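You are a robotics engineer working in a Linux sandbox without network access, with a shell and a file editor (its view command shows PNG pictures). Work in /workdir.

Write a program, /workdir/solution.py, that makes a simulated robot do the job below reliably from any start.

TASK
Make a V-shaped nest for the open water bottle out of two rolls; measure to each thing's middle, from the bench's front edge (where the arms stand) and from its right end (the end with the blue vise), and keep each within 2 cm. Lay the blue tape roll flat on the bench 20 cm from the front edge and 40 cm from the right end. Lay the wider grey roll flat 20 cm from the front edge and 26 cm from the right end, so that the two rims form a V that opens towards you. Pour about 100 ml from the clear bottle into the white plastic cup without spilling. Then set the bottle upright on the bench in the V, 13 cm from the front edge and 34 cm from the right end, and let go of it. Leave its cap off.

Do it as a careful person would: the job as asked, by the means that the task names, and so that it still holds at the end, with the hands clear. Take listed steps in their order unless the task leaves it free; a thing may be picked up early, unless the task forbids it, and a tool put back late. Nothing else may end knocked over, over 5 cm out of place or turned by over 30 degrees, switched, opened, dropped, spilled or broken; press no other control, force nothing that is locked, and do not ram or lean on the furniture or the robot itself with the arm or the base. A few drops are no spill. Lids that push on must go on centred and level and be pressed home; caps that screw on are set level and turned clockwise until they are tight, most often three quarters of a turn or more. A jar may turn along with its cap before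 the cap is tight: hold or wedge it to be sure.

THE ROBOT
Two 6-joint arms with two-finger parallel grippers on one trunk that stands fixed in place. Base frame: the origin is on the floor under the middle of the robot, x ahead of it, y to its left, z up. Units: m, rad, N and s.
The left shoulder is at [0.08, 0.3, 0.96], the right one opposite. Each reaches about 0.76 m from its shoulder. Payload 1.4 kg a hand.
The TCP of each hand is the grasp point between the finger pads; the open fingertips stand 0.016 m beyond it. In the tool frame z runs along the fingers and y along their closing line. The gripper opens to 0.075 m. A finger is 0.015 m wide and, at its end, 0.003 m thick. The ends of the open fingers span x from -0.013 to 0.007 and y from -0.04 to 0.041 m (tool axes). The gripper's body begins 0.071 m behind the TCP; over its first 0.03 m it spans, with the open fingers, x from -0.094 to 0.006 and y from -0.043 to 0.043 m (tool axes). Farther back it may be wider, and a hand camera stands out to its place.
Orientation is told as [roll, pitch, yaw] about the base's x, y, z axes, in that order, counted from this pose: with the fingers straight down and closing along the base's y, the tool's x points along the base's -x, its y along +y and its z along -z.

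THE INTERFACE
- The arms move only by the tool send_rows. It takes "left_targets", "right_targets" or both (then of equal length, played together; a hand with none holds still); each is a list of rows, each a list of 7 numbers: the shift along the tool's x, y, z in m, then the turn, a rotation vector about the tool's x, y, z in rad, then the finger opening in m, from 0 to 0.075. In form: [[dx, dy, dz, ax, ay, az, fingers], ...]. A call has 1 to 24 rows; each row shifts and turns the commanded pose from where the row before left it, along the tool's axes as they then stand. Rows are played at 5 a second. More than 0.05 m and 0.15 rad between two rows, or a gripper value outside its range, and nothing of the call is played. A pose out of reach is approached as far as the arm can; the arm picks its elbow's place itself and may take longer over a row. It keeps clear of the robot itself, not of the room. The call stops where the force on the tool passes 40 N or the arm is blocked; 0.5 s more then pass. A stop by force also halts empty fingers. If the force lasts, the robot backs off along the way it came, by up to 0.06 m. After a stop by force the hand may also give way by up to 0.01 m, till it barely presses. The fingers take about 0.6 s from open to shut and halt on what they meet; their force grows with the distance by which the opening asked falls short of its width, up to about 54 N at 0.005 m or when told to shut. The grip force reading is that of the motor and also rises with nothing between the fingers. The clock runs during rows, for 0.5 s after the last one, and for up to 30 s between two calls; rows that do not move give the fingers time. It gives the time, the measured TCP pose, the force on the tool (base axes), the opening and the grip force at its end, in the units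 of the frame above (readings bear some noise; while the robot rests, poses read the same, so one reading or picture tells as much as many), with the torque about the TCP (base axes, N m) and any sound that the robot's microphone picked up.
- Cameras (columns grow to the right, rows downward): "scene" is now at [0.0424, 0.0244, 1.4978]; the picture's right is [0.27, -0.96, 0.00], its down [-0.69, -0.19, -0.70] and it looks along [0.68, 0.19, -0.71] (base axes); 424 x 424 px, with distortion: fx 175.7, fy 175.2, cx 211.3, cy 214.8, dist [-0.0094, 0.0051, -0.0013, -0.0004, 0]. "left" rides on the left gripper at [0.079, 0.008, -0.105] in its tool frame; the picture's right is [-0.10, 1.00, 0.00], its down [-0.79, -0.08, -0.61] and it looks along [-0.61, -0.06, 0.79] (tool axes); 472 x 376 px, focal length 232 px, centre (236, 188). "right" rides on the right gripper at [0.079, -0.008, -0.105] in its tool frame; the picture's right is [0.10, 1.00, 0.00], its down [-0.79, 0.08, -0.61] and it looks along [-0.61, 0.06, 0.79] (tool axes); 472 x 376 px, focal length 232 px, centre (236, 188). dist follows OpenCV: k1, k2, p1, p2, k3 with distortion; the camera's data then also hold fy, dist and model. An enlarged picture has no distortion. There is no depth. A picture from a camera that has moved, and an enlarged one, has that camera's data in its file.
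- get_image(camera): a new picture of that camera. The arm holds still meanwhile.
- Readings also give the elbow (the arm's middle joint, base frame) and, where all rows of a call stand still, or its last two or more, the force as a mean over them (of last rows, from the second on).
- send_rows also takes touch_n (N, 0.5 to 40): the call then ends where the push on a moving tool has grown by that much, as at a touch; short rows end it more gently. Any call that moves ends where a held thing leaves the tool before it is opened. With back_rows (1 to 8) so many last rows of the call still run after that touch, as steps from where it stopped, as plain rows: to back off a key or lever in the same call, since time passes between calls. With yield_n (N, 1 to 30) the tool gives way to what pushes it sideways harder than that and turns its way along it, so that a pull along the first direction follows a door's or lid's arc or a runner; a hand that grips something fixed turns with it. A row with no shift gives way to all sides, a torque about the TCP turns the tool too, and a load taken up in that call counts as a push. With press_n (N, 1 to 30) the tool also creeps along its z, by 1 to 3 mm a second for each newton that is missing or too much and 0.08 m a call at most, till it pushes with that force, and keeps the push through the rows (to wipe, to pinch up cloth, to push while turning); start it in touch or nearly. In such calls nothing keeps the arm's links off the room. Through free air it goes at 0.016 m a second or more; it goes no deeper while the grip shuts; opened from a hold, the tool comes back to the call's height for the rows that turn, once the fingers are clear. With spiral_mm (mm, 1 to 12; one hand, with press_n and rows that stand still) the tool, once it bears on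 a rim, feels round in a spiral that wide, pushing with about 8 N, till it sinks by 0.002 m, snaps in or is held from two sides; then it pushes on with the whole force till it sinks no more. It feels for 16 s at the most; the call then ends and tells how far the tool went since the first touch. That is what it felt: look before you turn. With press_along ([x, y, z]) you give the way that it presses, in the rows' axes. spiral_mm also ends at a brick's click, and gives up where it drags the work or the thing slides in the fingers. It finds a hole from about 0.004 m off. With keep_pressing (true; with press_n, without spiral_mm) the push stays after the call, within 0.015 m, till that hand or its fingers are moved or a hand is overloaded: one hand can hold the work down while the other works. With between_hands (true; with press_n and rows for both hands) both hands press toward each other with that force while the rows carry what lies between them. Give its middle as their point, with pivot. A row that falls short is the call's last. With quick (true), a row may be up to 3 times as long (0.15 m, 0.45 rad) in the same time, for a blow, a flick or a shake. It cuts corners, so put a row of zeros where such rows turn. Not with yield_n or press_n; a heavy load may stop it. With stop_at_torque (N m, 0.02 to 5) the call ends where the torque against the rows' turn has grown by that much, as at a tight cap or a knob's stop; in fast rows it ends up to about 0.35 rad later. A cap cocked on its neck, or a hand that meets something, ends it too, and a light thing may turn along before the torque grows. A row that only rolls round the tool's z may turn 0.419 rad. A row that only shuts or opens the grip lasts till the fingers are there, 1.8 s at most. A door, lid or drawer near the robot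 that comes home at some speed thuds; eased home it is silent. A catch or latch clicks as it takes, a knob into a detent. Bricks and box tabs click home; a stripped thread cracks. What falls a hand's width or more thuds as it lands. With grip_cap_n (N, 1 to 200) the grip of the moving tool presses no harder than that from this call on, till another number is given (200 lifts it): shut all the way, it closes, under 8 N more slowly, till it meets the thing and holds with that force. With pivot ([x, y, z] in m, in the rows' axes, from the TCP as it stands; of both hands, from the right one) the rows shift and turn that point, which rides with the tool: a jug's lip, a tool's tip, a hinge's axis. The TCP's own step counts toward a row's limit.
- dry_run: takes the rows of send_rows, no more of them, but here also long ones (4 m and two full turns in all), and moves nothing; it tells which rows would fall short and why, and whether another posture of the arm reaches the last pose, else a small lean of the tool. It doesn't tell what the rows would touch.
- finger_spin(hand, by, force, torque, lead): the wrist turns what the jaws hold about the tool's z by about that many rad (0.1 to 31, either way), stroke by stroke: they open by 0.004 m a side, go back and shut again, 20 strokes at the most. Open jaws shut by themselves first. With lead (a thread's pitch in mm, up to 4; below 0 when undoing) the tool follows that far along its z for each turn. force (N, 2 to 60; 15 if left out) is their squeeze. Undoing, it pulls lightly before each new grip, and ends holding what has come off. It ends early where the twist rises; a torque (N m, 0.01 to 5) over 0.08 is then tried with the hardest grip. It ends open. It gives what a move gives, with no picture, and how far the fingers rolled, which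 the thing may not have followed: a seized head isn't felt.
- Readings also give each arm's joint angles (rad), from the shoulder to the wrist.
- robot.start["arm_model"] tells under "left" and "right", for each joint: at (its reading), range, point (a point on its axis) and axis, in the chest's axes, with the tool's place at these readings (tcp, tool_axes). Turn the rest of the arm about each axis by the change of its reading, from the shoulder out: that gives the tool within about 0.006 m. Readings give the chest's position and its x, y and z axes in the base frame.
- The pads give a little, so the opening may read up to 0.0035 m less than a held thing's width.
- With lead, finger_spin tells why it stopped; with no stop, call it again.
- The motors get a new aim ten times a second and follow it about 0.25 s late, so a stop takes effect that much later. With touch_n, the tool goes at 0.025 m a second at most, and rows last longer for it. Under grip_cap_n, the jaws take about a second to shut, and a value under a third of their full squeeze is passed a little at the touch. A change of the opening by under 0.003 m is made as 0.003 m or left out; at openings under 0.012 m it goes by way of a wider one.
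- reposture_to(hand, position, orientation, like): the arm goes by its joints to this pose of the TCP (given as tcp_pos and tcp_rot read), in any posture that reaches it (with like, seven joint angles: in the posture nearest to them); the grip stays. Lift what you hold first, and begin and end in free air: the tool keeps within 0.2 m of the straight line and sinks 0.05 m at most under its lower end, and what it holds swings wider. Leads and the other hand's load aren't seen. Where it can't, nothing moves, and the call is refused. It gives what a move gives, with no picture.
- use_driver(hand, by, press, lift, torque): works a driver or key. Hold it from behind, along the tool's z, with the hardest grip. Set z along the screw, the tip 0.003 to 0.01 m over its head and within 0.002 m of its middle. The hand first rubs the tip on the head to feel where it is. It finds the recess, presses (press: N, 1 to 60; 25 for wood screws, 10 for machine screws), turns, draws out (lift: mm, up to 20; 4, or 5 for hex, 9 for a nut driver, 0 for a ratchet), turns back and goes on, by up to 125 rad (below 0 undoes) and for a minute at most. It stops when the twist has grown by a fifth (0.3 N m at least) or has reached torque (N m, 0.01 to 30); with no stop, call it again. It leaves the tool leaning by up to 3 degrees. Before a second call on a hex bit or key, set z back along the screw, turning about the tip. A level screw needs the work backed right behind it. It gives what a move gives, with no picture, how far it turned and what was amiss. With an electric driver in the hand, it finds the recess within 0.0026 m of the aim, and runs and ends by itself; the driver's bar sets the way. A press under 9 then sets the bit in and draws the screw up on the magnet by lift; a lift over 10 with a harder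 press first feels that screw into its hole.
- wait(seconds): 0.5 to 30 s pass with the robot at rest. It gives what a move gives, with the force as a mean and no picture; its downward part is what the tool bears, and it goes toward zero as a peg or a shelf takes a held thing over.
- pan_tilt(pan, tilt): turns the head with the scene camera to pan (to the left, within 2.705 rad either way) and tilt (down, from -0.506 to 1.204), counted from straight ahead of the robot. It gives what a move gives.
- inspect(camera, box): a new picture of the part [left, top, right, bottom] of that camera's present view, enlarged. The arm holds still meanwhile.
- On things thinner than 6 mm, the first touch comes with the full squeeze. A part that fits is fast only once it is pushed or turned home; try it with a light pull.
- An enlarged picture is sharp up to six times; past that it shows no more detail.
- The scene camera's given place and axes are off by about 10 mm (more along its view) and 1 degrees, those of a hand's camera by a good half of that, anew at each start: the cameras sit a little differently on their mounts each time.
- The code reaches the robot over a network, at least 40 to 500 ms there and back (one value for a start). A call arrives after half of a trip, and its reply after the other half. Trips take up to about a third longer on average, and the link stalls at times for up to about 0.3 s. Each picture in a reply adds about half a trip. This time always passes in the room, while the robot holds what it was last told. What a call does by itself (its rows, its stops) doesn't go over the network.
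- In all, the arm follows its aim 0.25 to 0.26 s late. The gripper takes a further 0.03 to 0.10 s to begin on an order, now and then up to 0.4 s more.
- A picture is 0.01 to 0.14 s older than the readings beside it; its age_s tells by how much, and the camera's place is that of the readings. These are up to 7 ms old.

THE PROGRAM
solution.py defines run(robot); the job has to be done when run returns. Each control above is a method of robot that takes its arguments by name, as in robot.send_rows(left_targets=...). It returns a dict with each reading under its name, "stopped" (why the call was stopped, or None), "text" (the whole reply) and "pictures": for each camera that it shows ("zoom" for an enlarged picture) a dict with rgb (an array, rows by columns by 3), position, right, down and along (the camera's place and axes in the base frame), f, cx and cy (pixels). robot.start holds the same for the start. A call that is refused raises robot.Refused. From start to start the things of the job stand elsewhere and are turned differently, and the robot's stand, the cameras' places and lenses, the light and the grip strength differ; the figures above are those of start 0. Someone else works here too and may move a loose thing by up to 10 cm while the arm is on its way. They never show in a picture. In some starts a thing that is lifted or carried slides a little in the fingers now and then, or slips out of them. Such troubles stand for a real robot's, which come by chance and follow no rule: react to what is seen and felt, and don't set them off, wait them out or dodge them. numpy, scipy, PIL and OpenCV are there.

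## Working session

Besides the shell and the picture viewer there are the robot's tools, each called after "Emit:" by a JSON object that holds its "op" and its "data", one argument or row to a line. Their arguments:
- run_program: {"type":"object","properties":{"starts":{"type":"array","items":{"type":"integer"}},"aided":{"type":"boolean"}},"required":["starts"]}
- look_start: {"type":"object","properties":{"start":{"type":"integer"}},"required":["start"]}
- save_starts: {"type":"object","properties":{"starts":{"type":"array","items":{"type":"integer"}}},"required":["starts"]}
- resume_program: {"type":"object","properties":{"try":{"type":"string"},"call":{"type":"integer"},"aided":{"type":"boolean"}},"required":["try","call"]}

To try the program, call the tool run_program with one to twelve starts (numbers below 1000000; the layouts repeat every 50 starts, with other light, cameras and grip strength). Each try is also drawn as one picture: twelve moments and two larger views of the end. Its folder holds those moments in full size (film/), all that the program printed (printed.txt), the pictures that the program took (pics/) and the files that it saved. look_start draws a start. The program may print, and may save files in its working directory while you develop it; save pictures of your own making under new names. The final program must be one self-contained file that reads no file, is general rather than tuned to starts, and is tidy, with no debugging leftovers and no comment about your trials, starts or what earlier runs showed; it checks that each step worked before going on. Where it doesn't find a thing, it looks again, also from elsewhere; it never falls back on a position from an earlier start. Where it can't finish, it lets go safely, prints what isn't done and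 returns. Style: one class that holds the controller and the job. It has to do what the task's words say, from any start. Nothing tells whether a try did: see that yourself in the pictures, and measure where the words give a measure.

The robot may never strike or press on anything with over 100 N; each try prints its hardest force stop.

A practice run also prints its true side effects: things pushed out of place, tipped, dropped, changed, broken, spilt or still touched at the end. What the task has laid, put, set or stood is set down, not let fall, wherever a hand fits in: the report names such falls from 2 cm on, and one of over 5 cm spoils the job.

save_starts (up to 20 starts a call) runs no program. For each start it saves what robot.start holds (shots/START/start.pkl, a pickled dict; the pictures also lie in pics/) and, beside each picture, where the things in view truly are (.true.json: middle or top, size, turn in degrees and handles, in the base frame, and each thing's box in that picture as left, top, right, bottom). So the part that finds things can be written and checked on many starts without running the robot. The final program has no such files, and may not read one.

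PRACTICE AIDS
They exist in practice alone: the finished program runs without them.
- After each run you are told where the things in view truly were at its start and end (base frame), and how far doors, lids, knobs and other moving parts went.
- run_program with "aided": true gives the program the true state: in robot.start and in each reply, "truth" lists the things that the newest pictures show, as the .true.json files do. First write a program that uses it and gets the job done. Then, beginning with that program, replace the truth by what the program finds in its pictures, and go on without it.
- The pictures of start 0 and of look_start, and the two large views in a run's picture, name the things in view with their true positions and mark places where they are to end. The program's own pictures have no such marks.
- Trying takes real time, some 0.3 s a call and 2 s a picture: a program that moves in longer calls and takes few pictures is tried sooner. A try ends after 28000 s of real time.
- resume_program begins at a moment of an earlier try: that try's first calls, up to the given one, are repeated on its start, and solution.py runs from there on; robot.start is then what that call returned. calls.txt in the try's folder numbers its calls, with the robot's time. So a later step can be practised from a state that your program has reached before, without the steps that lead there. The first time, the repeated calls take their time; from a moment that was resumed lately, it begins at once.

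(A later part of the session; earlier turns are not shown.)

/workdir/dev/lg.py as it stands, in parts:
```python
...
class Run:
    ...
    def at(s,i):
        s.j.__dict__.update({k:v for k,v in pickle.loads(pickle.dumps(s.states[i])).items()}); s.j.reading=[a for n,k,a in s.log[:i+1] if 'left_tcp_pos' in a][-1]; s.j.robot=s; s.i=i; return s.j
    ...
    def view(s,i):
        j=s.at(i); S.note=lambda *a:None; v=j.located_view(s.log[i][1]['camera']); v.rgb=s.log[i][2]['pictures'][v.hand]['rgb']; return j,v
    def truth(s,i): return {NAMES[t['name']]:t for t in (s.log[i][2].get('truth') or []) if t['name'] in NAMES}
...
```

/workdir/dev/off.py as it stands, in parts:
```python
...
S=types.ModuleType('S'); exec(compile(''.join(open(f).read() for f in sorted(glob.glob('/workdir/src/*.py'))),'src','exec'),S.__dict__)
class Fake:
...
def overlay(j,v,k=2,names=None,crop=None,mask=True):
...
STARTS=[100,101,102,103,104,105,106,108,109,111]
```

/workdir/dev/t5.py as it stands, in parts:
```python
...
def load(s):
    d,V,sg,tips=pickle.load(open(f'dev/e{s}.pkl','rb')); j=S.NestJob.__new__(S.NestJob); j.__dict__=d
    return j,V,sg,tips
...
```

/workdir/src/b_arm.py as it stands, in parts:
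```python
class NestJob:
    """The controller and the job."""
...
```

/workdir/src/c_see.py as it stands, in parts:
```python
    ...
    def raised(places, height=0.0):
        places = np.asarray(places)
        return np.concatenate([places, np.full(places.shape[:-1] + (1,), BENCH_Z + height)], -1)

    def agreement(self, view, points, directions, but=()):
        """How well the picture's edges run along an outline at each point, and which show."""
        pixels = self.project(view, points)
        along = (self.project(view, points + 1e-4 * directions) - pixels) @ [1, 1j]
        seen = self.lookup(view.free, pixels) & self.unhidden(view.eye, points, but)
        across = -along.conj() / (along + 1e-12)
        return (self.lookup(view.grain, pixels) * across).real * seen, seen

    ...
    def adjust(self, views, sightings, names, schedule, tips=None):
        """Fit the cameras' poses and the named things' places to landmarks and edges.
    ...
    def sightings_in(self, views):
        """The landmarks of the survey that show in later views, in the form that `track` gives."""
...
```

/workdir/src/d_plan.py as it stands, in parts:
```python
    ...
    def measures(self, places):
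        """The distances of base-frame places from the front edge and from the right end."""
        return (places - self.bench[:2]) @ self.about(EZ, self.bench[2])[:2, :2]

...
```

View /tmp/a.png

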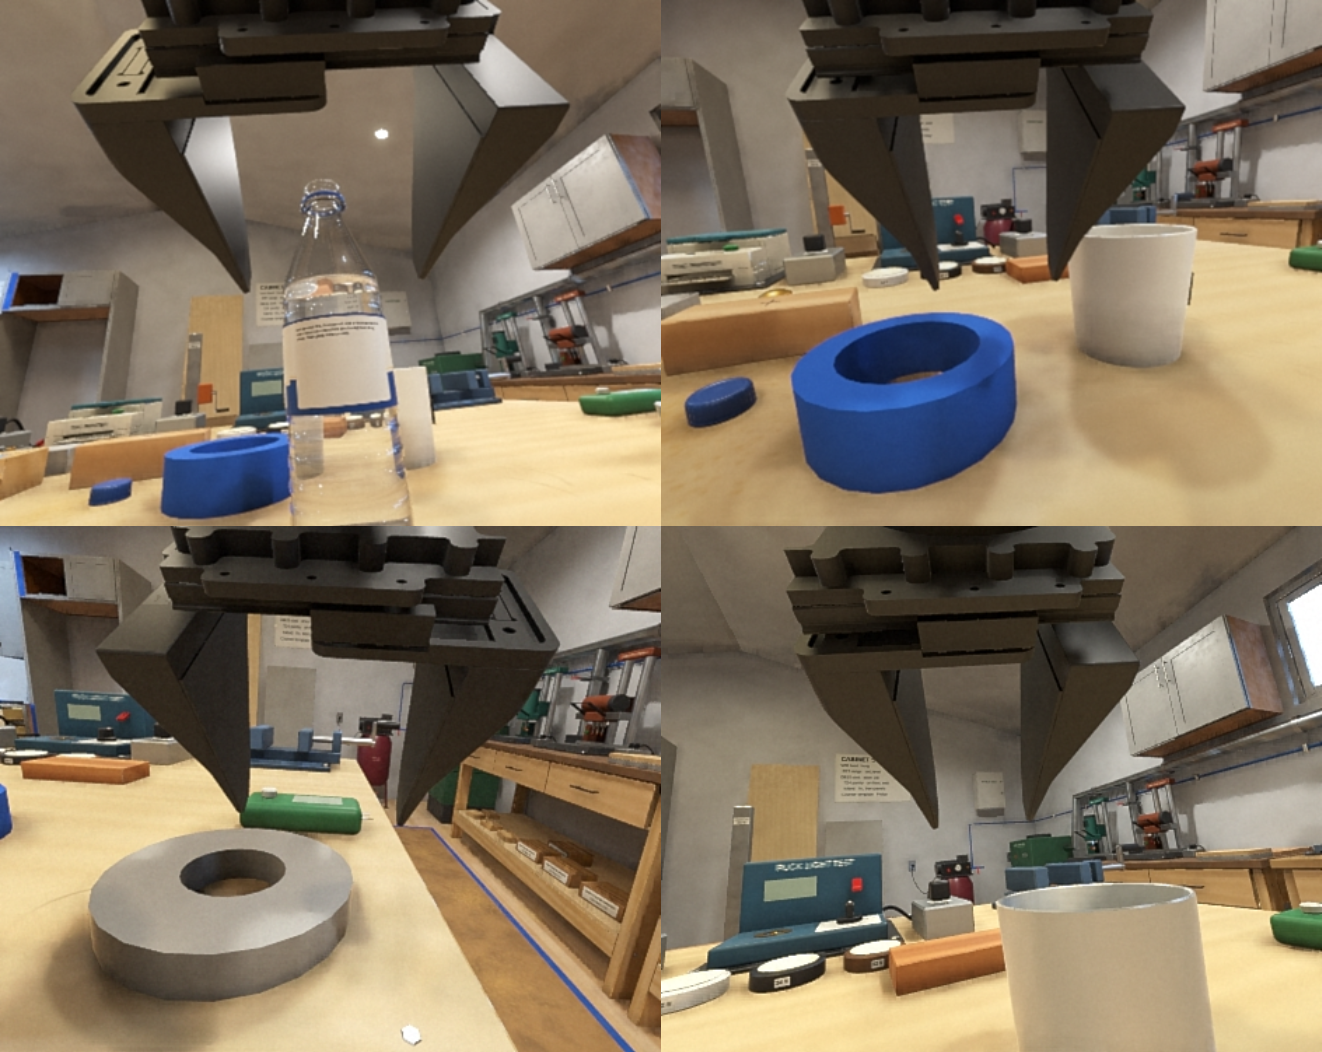

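```bash
cd /workdir; cat dev/t1.py; cat > dev/t14.py <<'E'
from off import *
# averaged side view (billboard) and unwrapped near wall of cup and bottle
out=[]
for name,H in (('bottle',.225),('cup',.1)):
    acc=[];un=[];eds=[]
    for s in STARTS:
        d,V,sg,tips=pickle.load(open('dev/e%d.pkl'%s,'rb')); r=Fake('runs/010_start%d'%s); j=S.NestJob(r); j.__dict__.update(d)
        c=j.place[name]
        for v in V:
            t=v.eye[:2]-c; D=np.linalg.norm(t); b=np.arctan2(t[1],t[0])
            if np.linalg.norm(v.eye-j.raised(c,H/2))>.45: continue
            rr,hh=np.meshgrid(np.arange(.005,.05,.0005),np.arange(-.005,H,.0005))
            tot=0;w=0
            for side in (1,-1):
                a=b+side*np.arccos(rr/D); P=np.stack([c[0]+rr*np.cos(a),c[1]+rr*np.sin(a),.86+hh],-1)
                f,sn=j.agreement(v,P,np.array([0,0,1.]),(name,)); tot=tot+f; w=w+sn
            t2=0;w2=0
            for da in np.linspace(-1.2,1.2,9):
                a=b+da+0*rr; P=np.stack([c[0]+rr*np.cos(a),c[1]+rr*np.sin(a),.86+hh],-1)
                f,sn=j.agreement(v,P,np.stack([-np.sin(a),np.cos(a),0*a],-1),(name,)); t2=t2+f; w2=w2+sn
            acc.append((tot,w,t2,w2))
    A=np.sum(acc,0); print(name,len(acc))
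    fl=A[0]/np.maximum(A[1],1); ci=A[2]/np.maximum(A[3],1)
    for h in np.arange(.005,H-.01,.01):
        i=int(round((h+.005)/.0005)); row=fl[i-6:i+6].mean(0); print('h %.3f r %.4f %.2f'%(h,rr[0][row.argmax()],row.max()),end=' | ')
    pk=(ci==S.ndimage.maximum_filter(ci,(9,15)))&(ci>.25)
    print(); print([(round(rr[p],4),round(hh[p],4),round(ci[p],2)) for p in zip(*np.nonzero(pk))])
    im=np.hstack([fl,ci])[::-1]; out.append(np.pad(im,((460-len(im),0),(0,0))))
cv2.imwrite('/tmp/a.png',cv2.resize(np.clip(np.hstack(out)*200+60,0,255).astype(np.uint8),None,fx=2,fy=2))
E
python dev/t14.py | sed 's/np.float64//g'
```

```text
from off import *
E=[]
for s in STARTS:
    t=time.time(); j,V=views_of(f'runs/010_start{s}'); T=truth(s); T['corner']=T['corner']-[.004,0]
    tips={h:j.fingertips([v for v in V if v.hand==h][:3]) for h in S.HANDS}
    sg=j.track(V)
    e=j.adjust(V,sg,(),[(max(.7,20*.55**i),0) for i in range(10)],tips)
    for v in V: j.mask_arms(v)
    j.find_bench(V); o=[]
    for n in S.THINGS:
        p,sc=j.search(n,V[2:8]+V[-4:-2],j.on_bench((.17,.42)),(.16,.4),.007); o.append(round(float(sc),2)); j.place[n]=p
    e=j.adjust(V,sg,S.THINGS,[(.7,r) for r in (6,5,4,3,3,2,2)],tips)
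    err=np.array([j.place[n]-T[n] for n in S.THINGS]+[j.bench[:2]-T['corner']]); Rm=j.about(S.EZ,j.bench[2])[:2,:2]
    eb=np.array([(j.place[n]-j.bench[:2])@Rm-(T[n]-T['corner']) for n in S.THINGS])
    print(s,o,'t',round(time.time()-t,1),np.median(e).round(2),'abs',(err*1e3).round().ravel(),np.degrees(j.bench[2]).round(2),'bench',(eb*1e3).round(1).ravel(),np.degrees(np.std([v.play for v in V],0)).round(2)); E.append(eb.ravel())
    pickle.dump((j.__dict__|{'robot':None},V,sg,tips),open(f'dev/e{s}.pkl','wb'))
print(np.mean(E,0)*1e3,np.std(E,0)*1e3)
bottle 35
h 0.005 r 0.0315 0.76 | h 0.015 r 0.0330 0.80 | h 0.025 r 0.0330 0.78 | h 0.035 r 0.0330 0.74 | h 0.045 r 0.0330 0.61 | h 0.055 r 0.0335 0.55 | h 0.065 r 0.0325 0.69 | h 0.075 r 0.0335 0.69 | h 0.085 r 0.0330 0.77 | h 0.095 r 0.0330 0.70 | h 0.105 r 0.0315 0.62 | h 0.115 r 0.0310 0.72 | h 0.125 r 0.0315 0.76 | h 0.135 r 0.0315 0.72 | h 0.145 r 0.0300 0.49 | h 0.155 r 0.0255 0.51 | h 0.165 r 0.0215 0.42 | h 0.175 r 0.0150 0.37 | h 0.185 r 0.0150 0.44 | h 0.195 r 0.0170 0.48 | h 0.205 r 0.0145 0.40 | 
[((0.03), (0.0005), (0.86)), ((0.025), (0.0325), (0.63)), ((0.031), (0.0585), (0.8)), ((0.032), (0.082), (0.54)), ((0.031), (0.1085), (0.87)), ((0.031), (0.134), (0.41)), ((0.014), (0.196), (0.81)), ((0.0105), (0.212), (0.3)), ((0.005), (0.2215), (0.25)), ((0.02), (0.2245), (0.25))]
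cup 10
h 0.005 r 0.0050 0.00 | h 0.015 r 0.0050 0.00 | h 0.025 r 0.0050 0.00 | h 0.035 r 0.0050 0.00 | h 0.045 r 0.0050 0.00 | h 0.055 r 0.0050 0.00 | h 0.065 r 0.0500 0.13 | h 0.075 r 0.0400 0.59 | h 0.085 r 0.0405 0.93 | 
[((0.0395), (0.086), (0.91)), ((0.043), (0.093), (0.87))]
```

View /tmp/a.png

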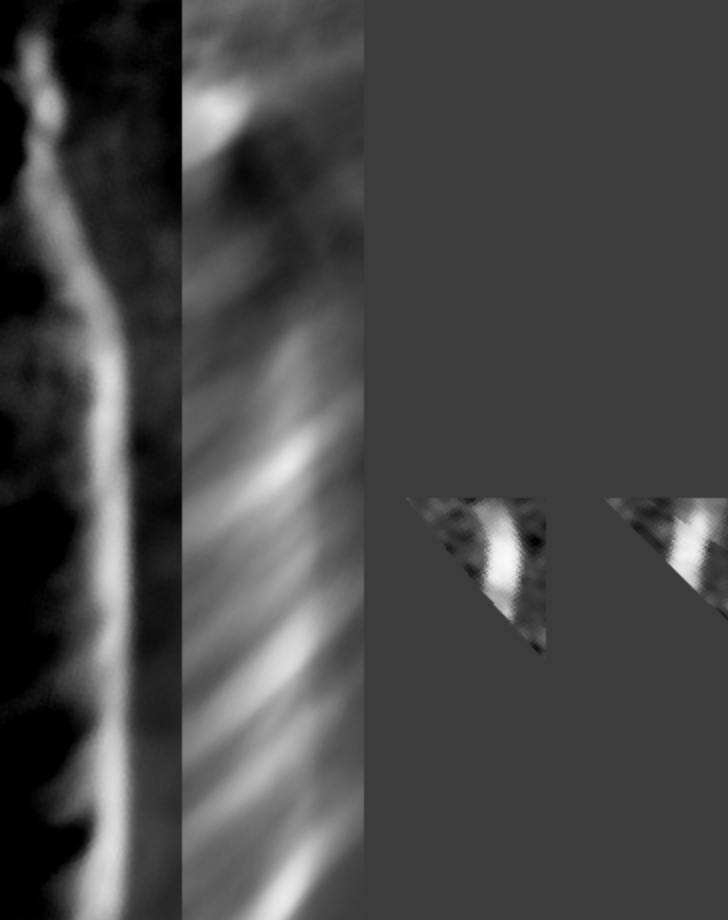

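```bash
cd /workdir; sed -i "s/>.45: continue/>(.45 if name=='bottle' else .7): continue/; s/for name,H in (('bottle',.225),('cup',.1))/for name,H in (('cup',.1),)/" dev/t14.py; python dev/t14.py | sed 's/np.float64//g'; cat > dev/t15.py <<'E'
from lg import *
ims=[]
for run,i,name in (('011:1',29,'bottle'),('011:25',29,'cup'),('011:1',71,'cup')):
    R=Run(run); j,v=R.view(i); sg=j.sightings_in([v]); print(j.place[name],R.truth(i)[name]['centre'],v.eye)
    j.adjust([v],sg,[name]+(['tape'] if run=='011:1' else []),[(0.7,r) for r in (12,9,6,4,3,2)]); print(j.place[name],v.eye)
    o=overlay(j,v,3,crop=(name,330 if name=='bottle' else 220),mask=False); ims.append(np.pad(o,((0,660-len(o)),(0,0),(0,0)))[:,130:-130] if name=='bottle' else np.pad(o,((0,660-len(o)),(0,0),(0,0))))
cv2.imwrite('/tmp/a.png',np.hstack(ims)[...,::-1])
E
python dev/t15.py; python - <<'E'
import json
import numpy as np
for s in range(50):
    T={}
    for c in ['scene','left','right']:
        for t in json.load(open(f'/workdir/shots/{s}/pics/000_{c}.true.json'))['things']: T[t['name']]=t
    if s==1: print(list(T))
    d=T['main bench right drawer']['centre']; k=[n for n in T if 'cap' in n]
    if s<50: print(s,[(np.round((np.array(T[n]['centre'][:2])-[d[0]-.179,d[1]-.273])*1e3).astype(int).tolist()) for n in k],end=' ')
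E
```

```text
cup 112
h 0.005 r 0.0380 0.33 | h 0.015 r 0.0375 0.36 | h 0.025 r 0.0380 0.42 | h 0.035 r 0.0385 0.50 | h 0.045 r 0.0395 0.57 | h 0.055 r 0.0405 0.56 | h 0.065 r 0.0410 0.56 | h 0.075 r 0.0420 0.59 | h 0.085 r 0.0400 0.75 | 
[((0.0355), (-0.0045), (0.67)), ((0.0235), (0.0025), (0.52)), ((0.0385), (0.02), (0.42)), ((0.007), (0.065), (0.31)), ((0.039), (0.083), (0.82))]
[0.488 0.235] [0.483, 0.231, 0.966] [0.281 0.275 0.938]
[0.489 0.233] [0.281 0.275 0.936]
[0.67  0.089] [0.659, 0.083, 0.903] [0.536 0.181 0.966]
[0.665 0.086] [0.537 0.181 0.964]
[0.64 0.15] [0.635, 0.147, 0.903] [0.44  0.302 0.969]
[0.64  0.148] [0.44  0.301 0.969]
0 [] ["painter's tape roll", 'main bench top', 'edge banding roll', 'water bottle', 'empty mixing cup', 'moisture meter', 'oak flooring sample', 'main bench middle drawer', 'main bench right drawer', 'lid', 'oak filler block']
1 [] 2 [] 3 [] 4 [] 5 [] 6 [] 7 [] 8 [] 9 [] 10 [] 11 [] 12 [] 13 [] 14 [] 15 [] 16 [] 17 [] 18 [] 19 [] 20 [] 21 [] 22 [] 23 [] 24 [] 25 [] 26 [] 27 [] 28 [] 29 [] 30 [] 31 [] 32 [] 33 [] 34 [] 35 [] 36 [] 37 [] 38 [] 39 [] 40 [] 41 [] 42 [] 43 [] 44 [] 45 [] 46 [] 47 [] 48 [] 49 [] 
```

View /tmp/a.png

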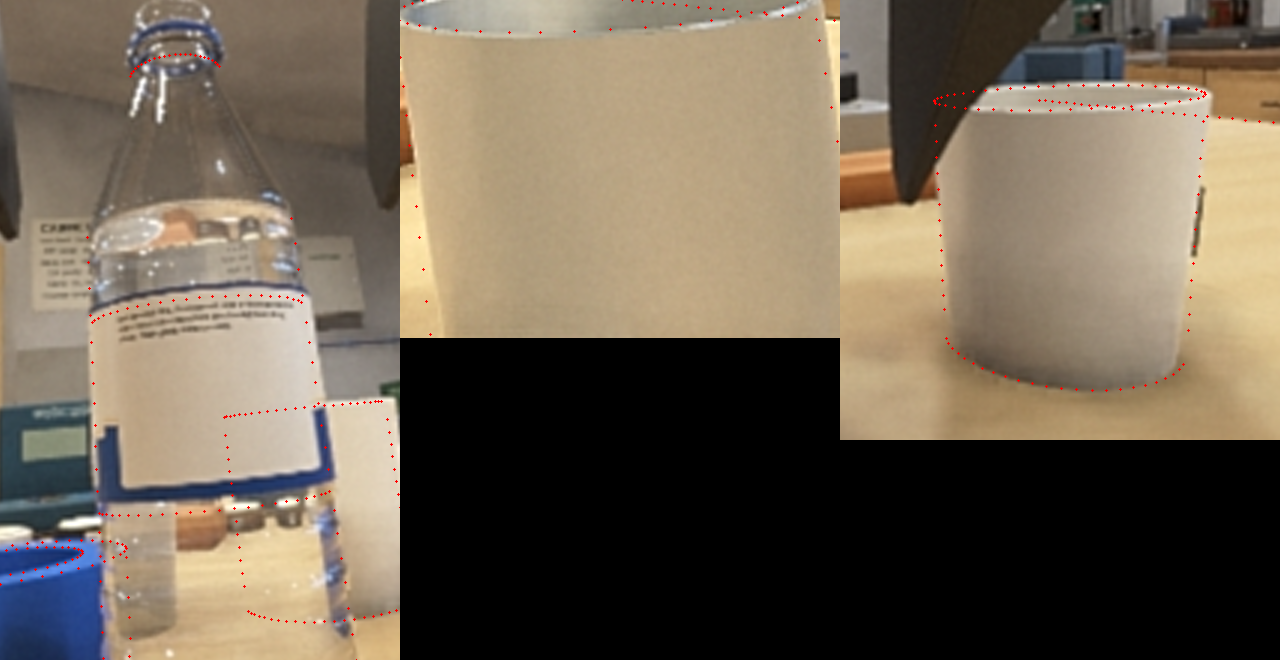

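```bash
cd /workdir; python - <<'E'
import json
import numpy as np
A={}
for s in range(50):
    T={}
    for c in ['scene','left','right']:
        for t in json.load(open(f'/workdir/shots/{s}/pics/000_{c}.true.json'))['things']: T[t['name']]=t
    d=T['main bench right drawer']['centre']
    for n,t in T.items(): A.setdefault(n,[]).append(np.r_[(np.array(t['centre'][:2])-[d[0]-.179,d[1]-.273])*1e3,np.array(t['size'])*1e3,t.get('turn',0)] if 'centre' in t else np.zeros(6))
for n,a in A.items():
    a=np.array(a); print(n,len(a),a.min(0).round().astype(int).tolist(),a.max(0).round().astype(int).tolist())
E
cat > dev/t16.py <<'E'
from lg import *
ims=[]
for run in ('011:1','011:25'):
    R=Run(run); j=R.at(23); im=np.dstack([np.clip(j.clutter*2500,0,255).astype(np.uint8)]*3); im=cv2.resize(im,None,fx=2.5,fy=2.5)
    for t in R.log[10][2]['truth']+R.log[0][2]['truth']:
        if 'centre' in t and 'bench' not in t['name']:
            m=j.measures(np.array(t['centre'][:2]))/S.MAP_STEP*2.5; cv2.circle(im,(int(m[1]),int(m[0])),int(min(t['size'][:2])/2/S.MAP_STEP*2.5),(255,0,0),1); cv2.putText(im,t['name'][:8],(int(m[1]),int(m[0])),0,.4,(0,160,0))
    ims.append(im)
cv2.imwrite('/tmp/a.png',np.hstack(ims)[...,::-1])
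E
python dev/t16.py
```

```text
Traceback (most recent call last):
  File "<stdin>", line 9, in <module>
KeyError: 'size'
Traceback (most recent call last):
  File "/workdir/dev/t16.py", line 7, in <module>
    m=j.measures(np.array(t['centre'][:2]))/S.MAP_STEP*2.5; cv2.circle(im,(int(m[1]),int(m[0])),int(min(t['size'][:2])/2/S.MAP_STEP*2.5),(255,0,0),1); cv2.putText(im,t['name'][:8],(int(m[1]),int(m[0])),0,.4,(0,160,0))
                                                                                                        ~^^^^^^^^
KeyError: 'size'
```

View /tmp/a.png

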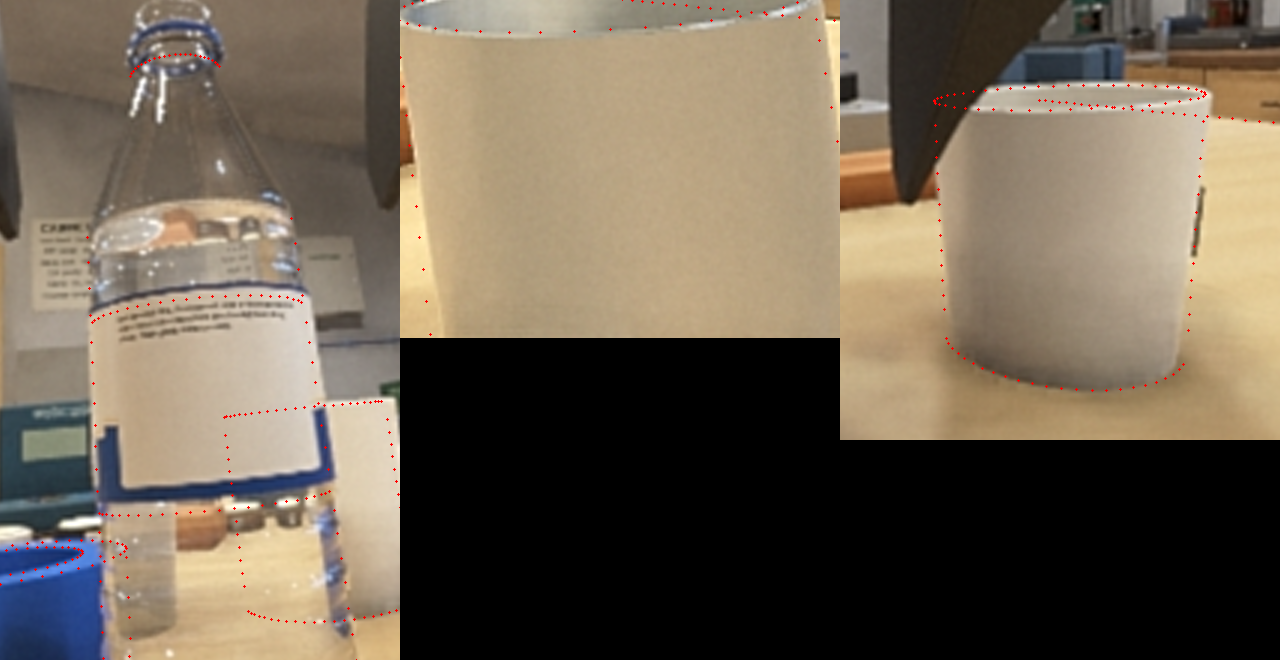

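```bash
cd /workdir; python - <<'E'
import json
import numpy as np
A={}
for s in range(50):
    T={}
    for c in ['scene','left','right']:
        for t in json.load(open(f'/workdir/shots/{s}/pics/000_{c}.true.json'))['things']: T[t['name']]=t
    if s==1: print(T['lid'],T['empty mixing cup'],T['water bottle'])
    d=T['main bench right drawer']['centre']
    for n,t in T.items():
        if 'centre' in t: A.setdefault(n,[]).append((np.array(t['centre'][:2])-[d[0]-.179,d[1]-.273])*1e3)
for n,a in A.items():
    a=np.array(a); print(n,len(a),a.min(0).round().astype(int).tolist(),a.max(0).round().astype(int).tolist())
E
sed -i "s/int(min(t\['size'\]\[:2\])\/2\/S.MAP_STEP\*2.5)/10/" dev/t16.py; python dev/t16.py
```

```text
{'name': 'lid', 'centre': [0.65, 0.41, 0.866], 'size': [0.032, 0.032, 0.013], 'yaw': -90.0, 'tilt': 0, 'foot_top_z': [0.86, 0.873]} {'name': 'empty mixing cup', 'centre': [0.635, 0.147, 0.903], 'size': [0.084, 0.082, 0.085], 'yaw': -10.0, 'tilt': 0, 'foot_top_z': [0.86, 0.945]} {'name': 'water bottle', 'centre': [0.483, 0.231, 0.966], 'size': [0.064, 0.064, 0.213], 'yaw': 22.0, 'tilt': 0, 'foot_top_z': [0.86, 1.073]}
painter's tape roll 50 [176, 539] [216, 668]
edge banding roll 50 [139, 97] [179, 209]
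water bottle 50 [28, 386] [127, 636]
empty mixing cup 50 [98, 391] [248, 508]
main bench middle drawer 50 [179, 700] [179, 700]
oak flooring sample 50 [128, 870] [128, 870]
moisture meter 50 [298, 93] [298, 93]
oak filler block 46 [318, 760] [318, 760]
main bench right drawer 50 [179, 273] [179, 273]
lid 46 [228, 760] [228, 760]
sample drawer front 18 [128, 1100] [128, 1100]
moisture meter button 27 [298, 135] [298, 135]
brass knob 11 [418, 790] [418, 790]
hanging cleat 25 [318, 980] [318, 980]
right cleat screw 10 [318, 920] [318, 920]
main bench left drawer 3 [179, 1127] [179, 1127]
```

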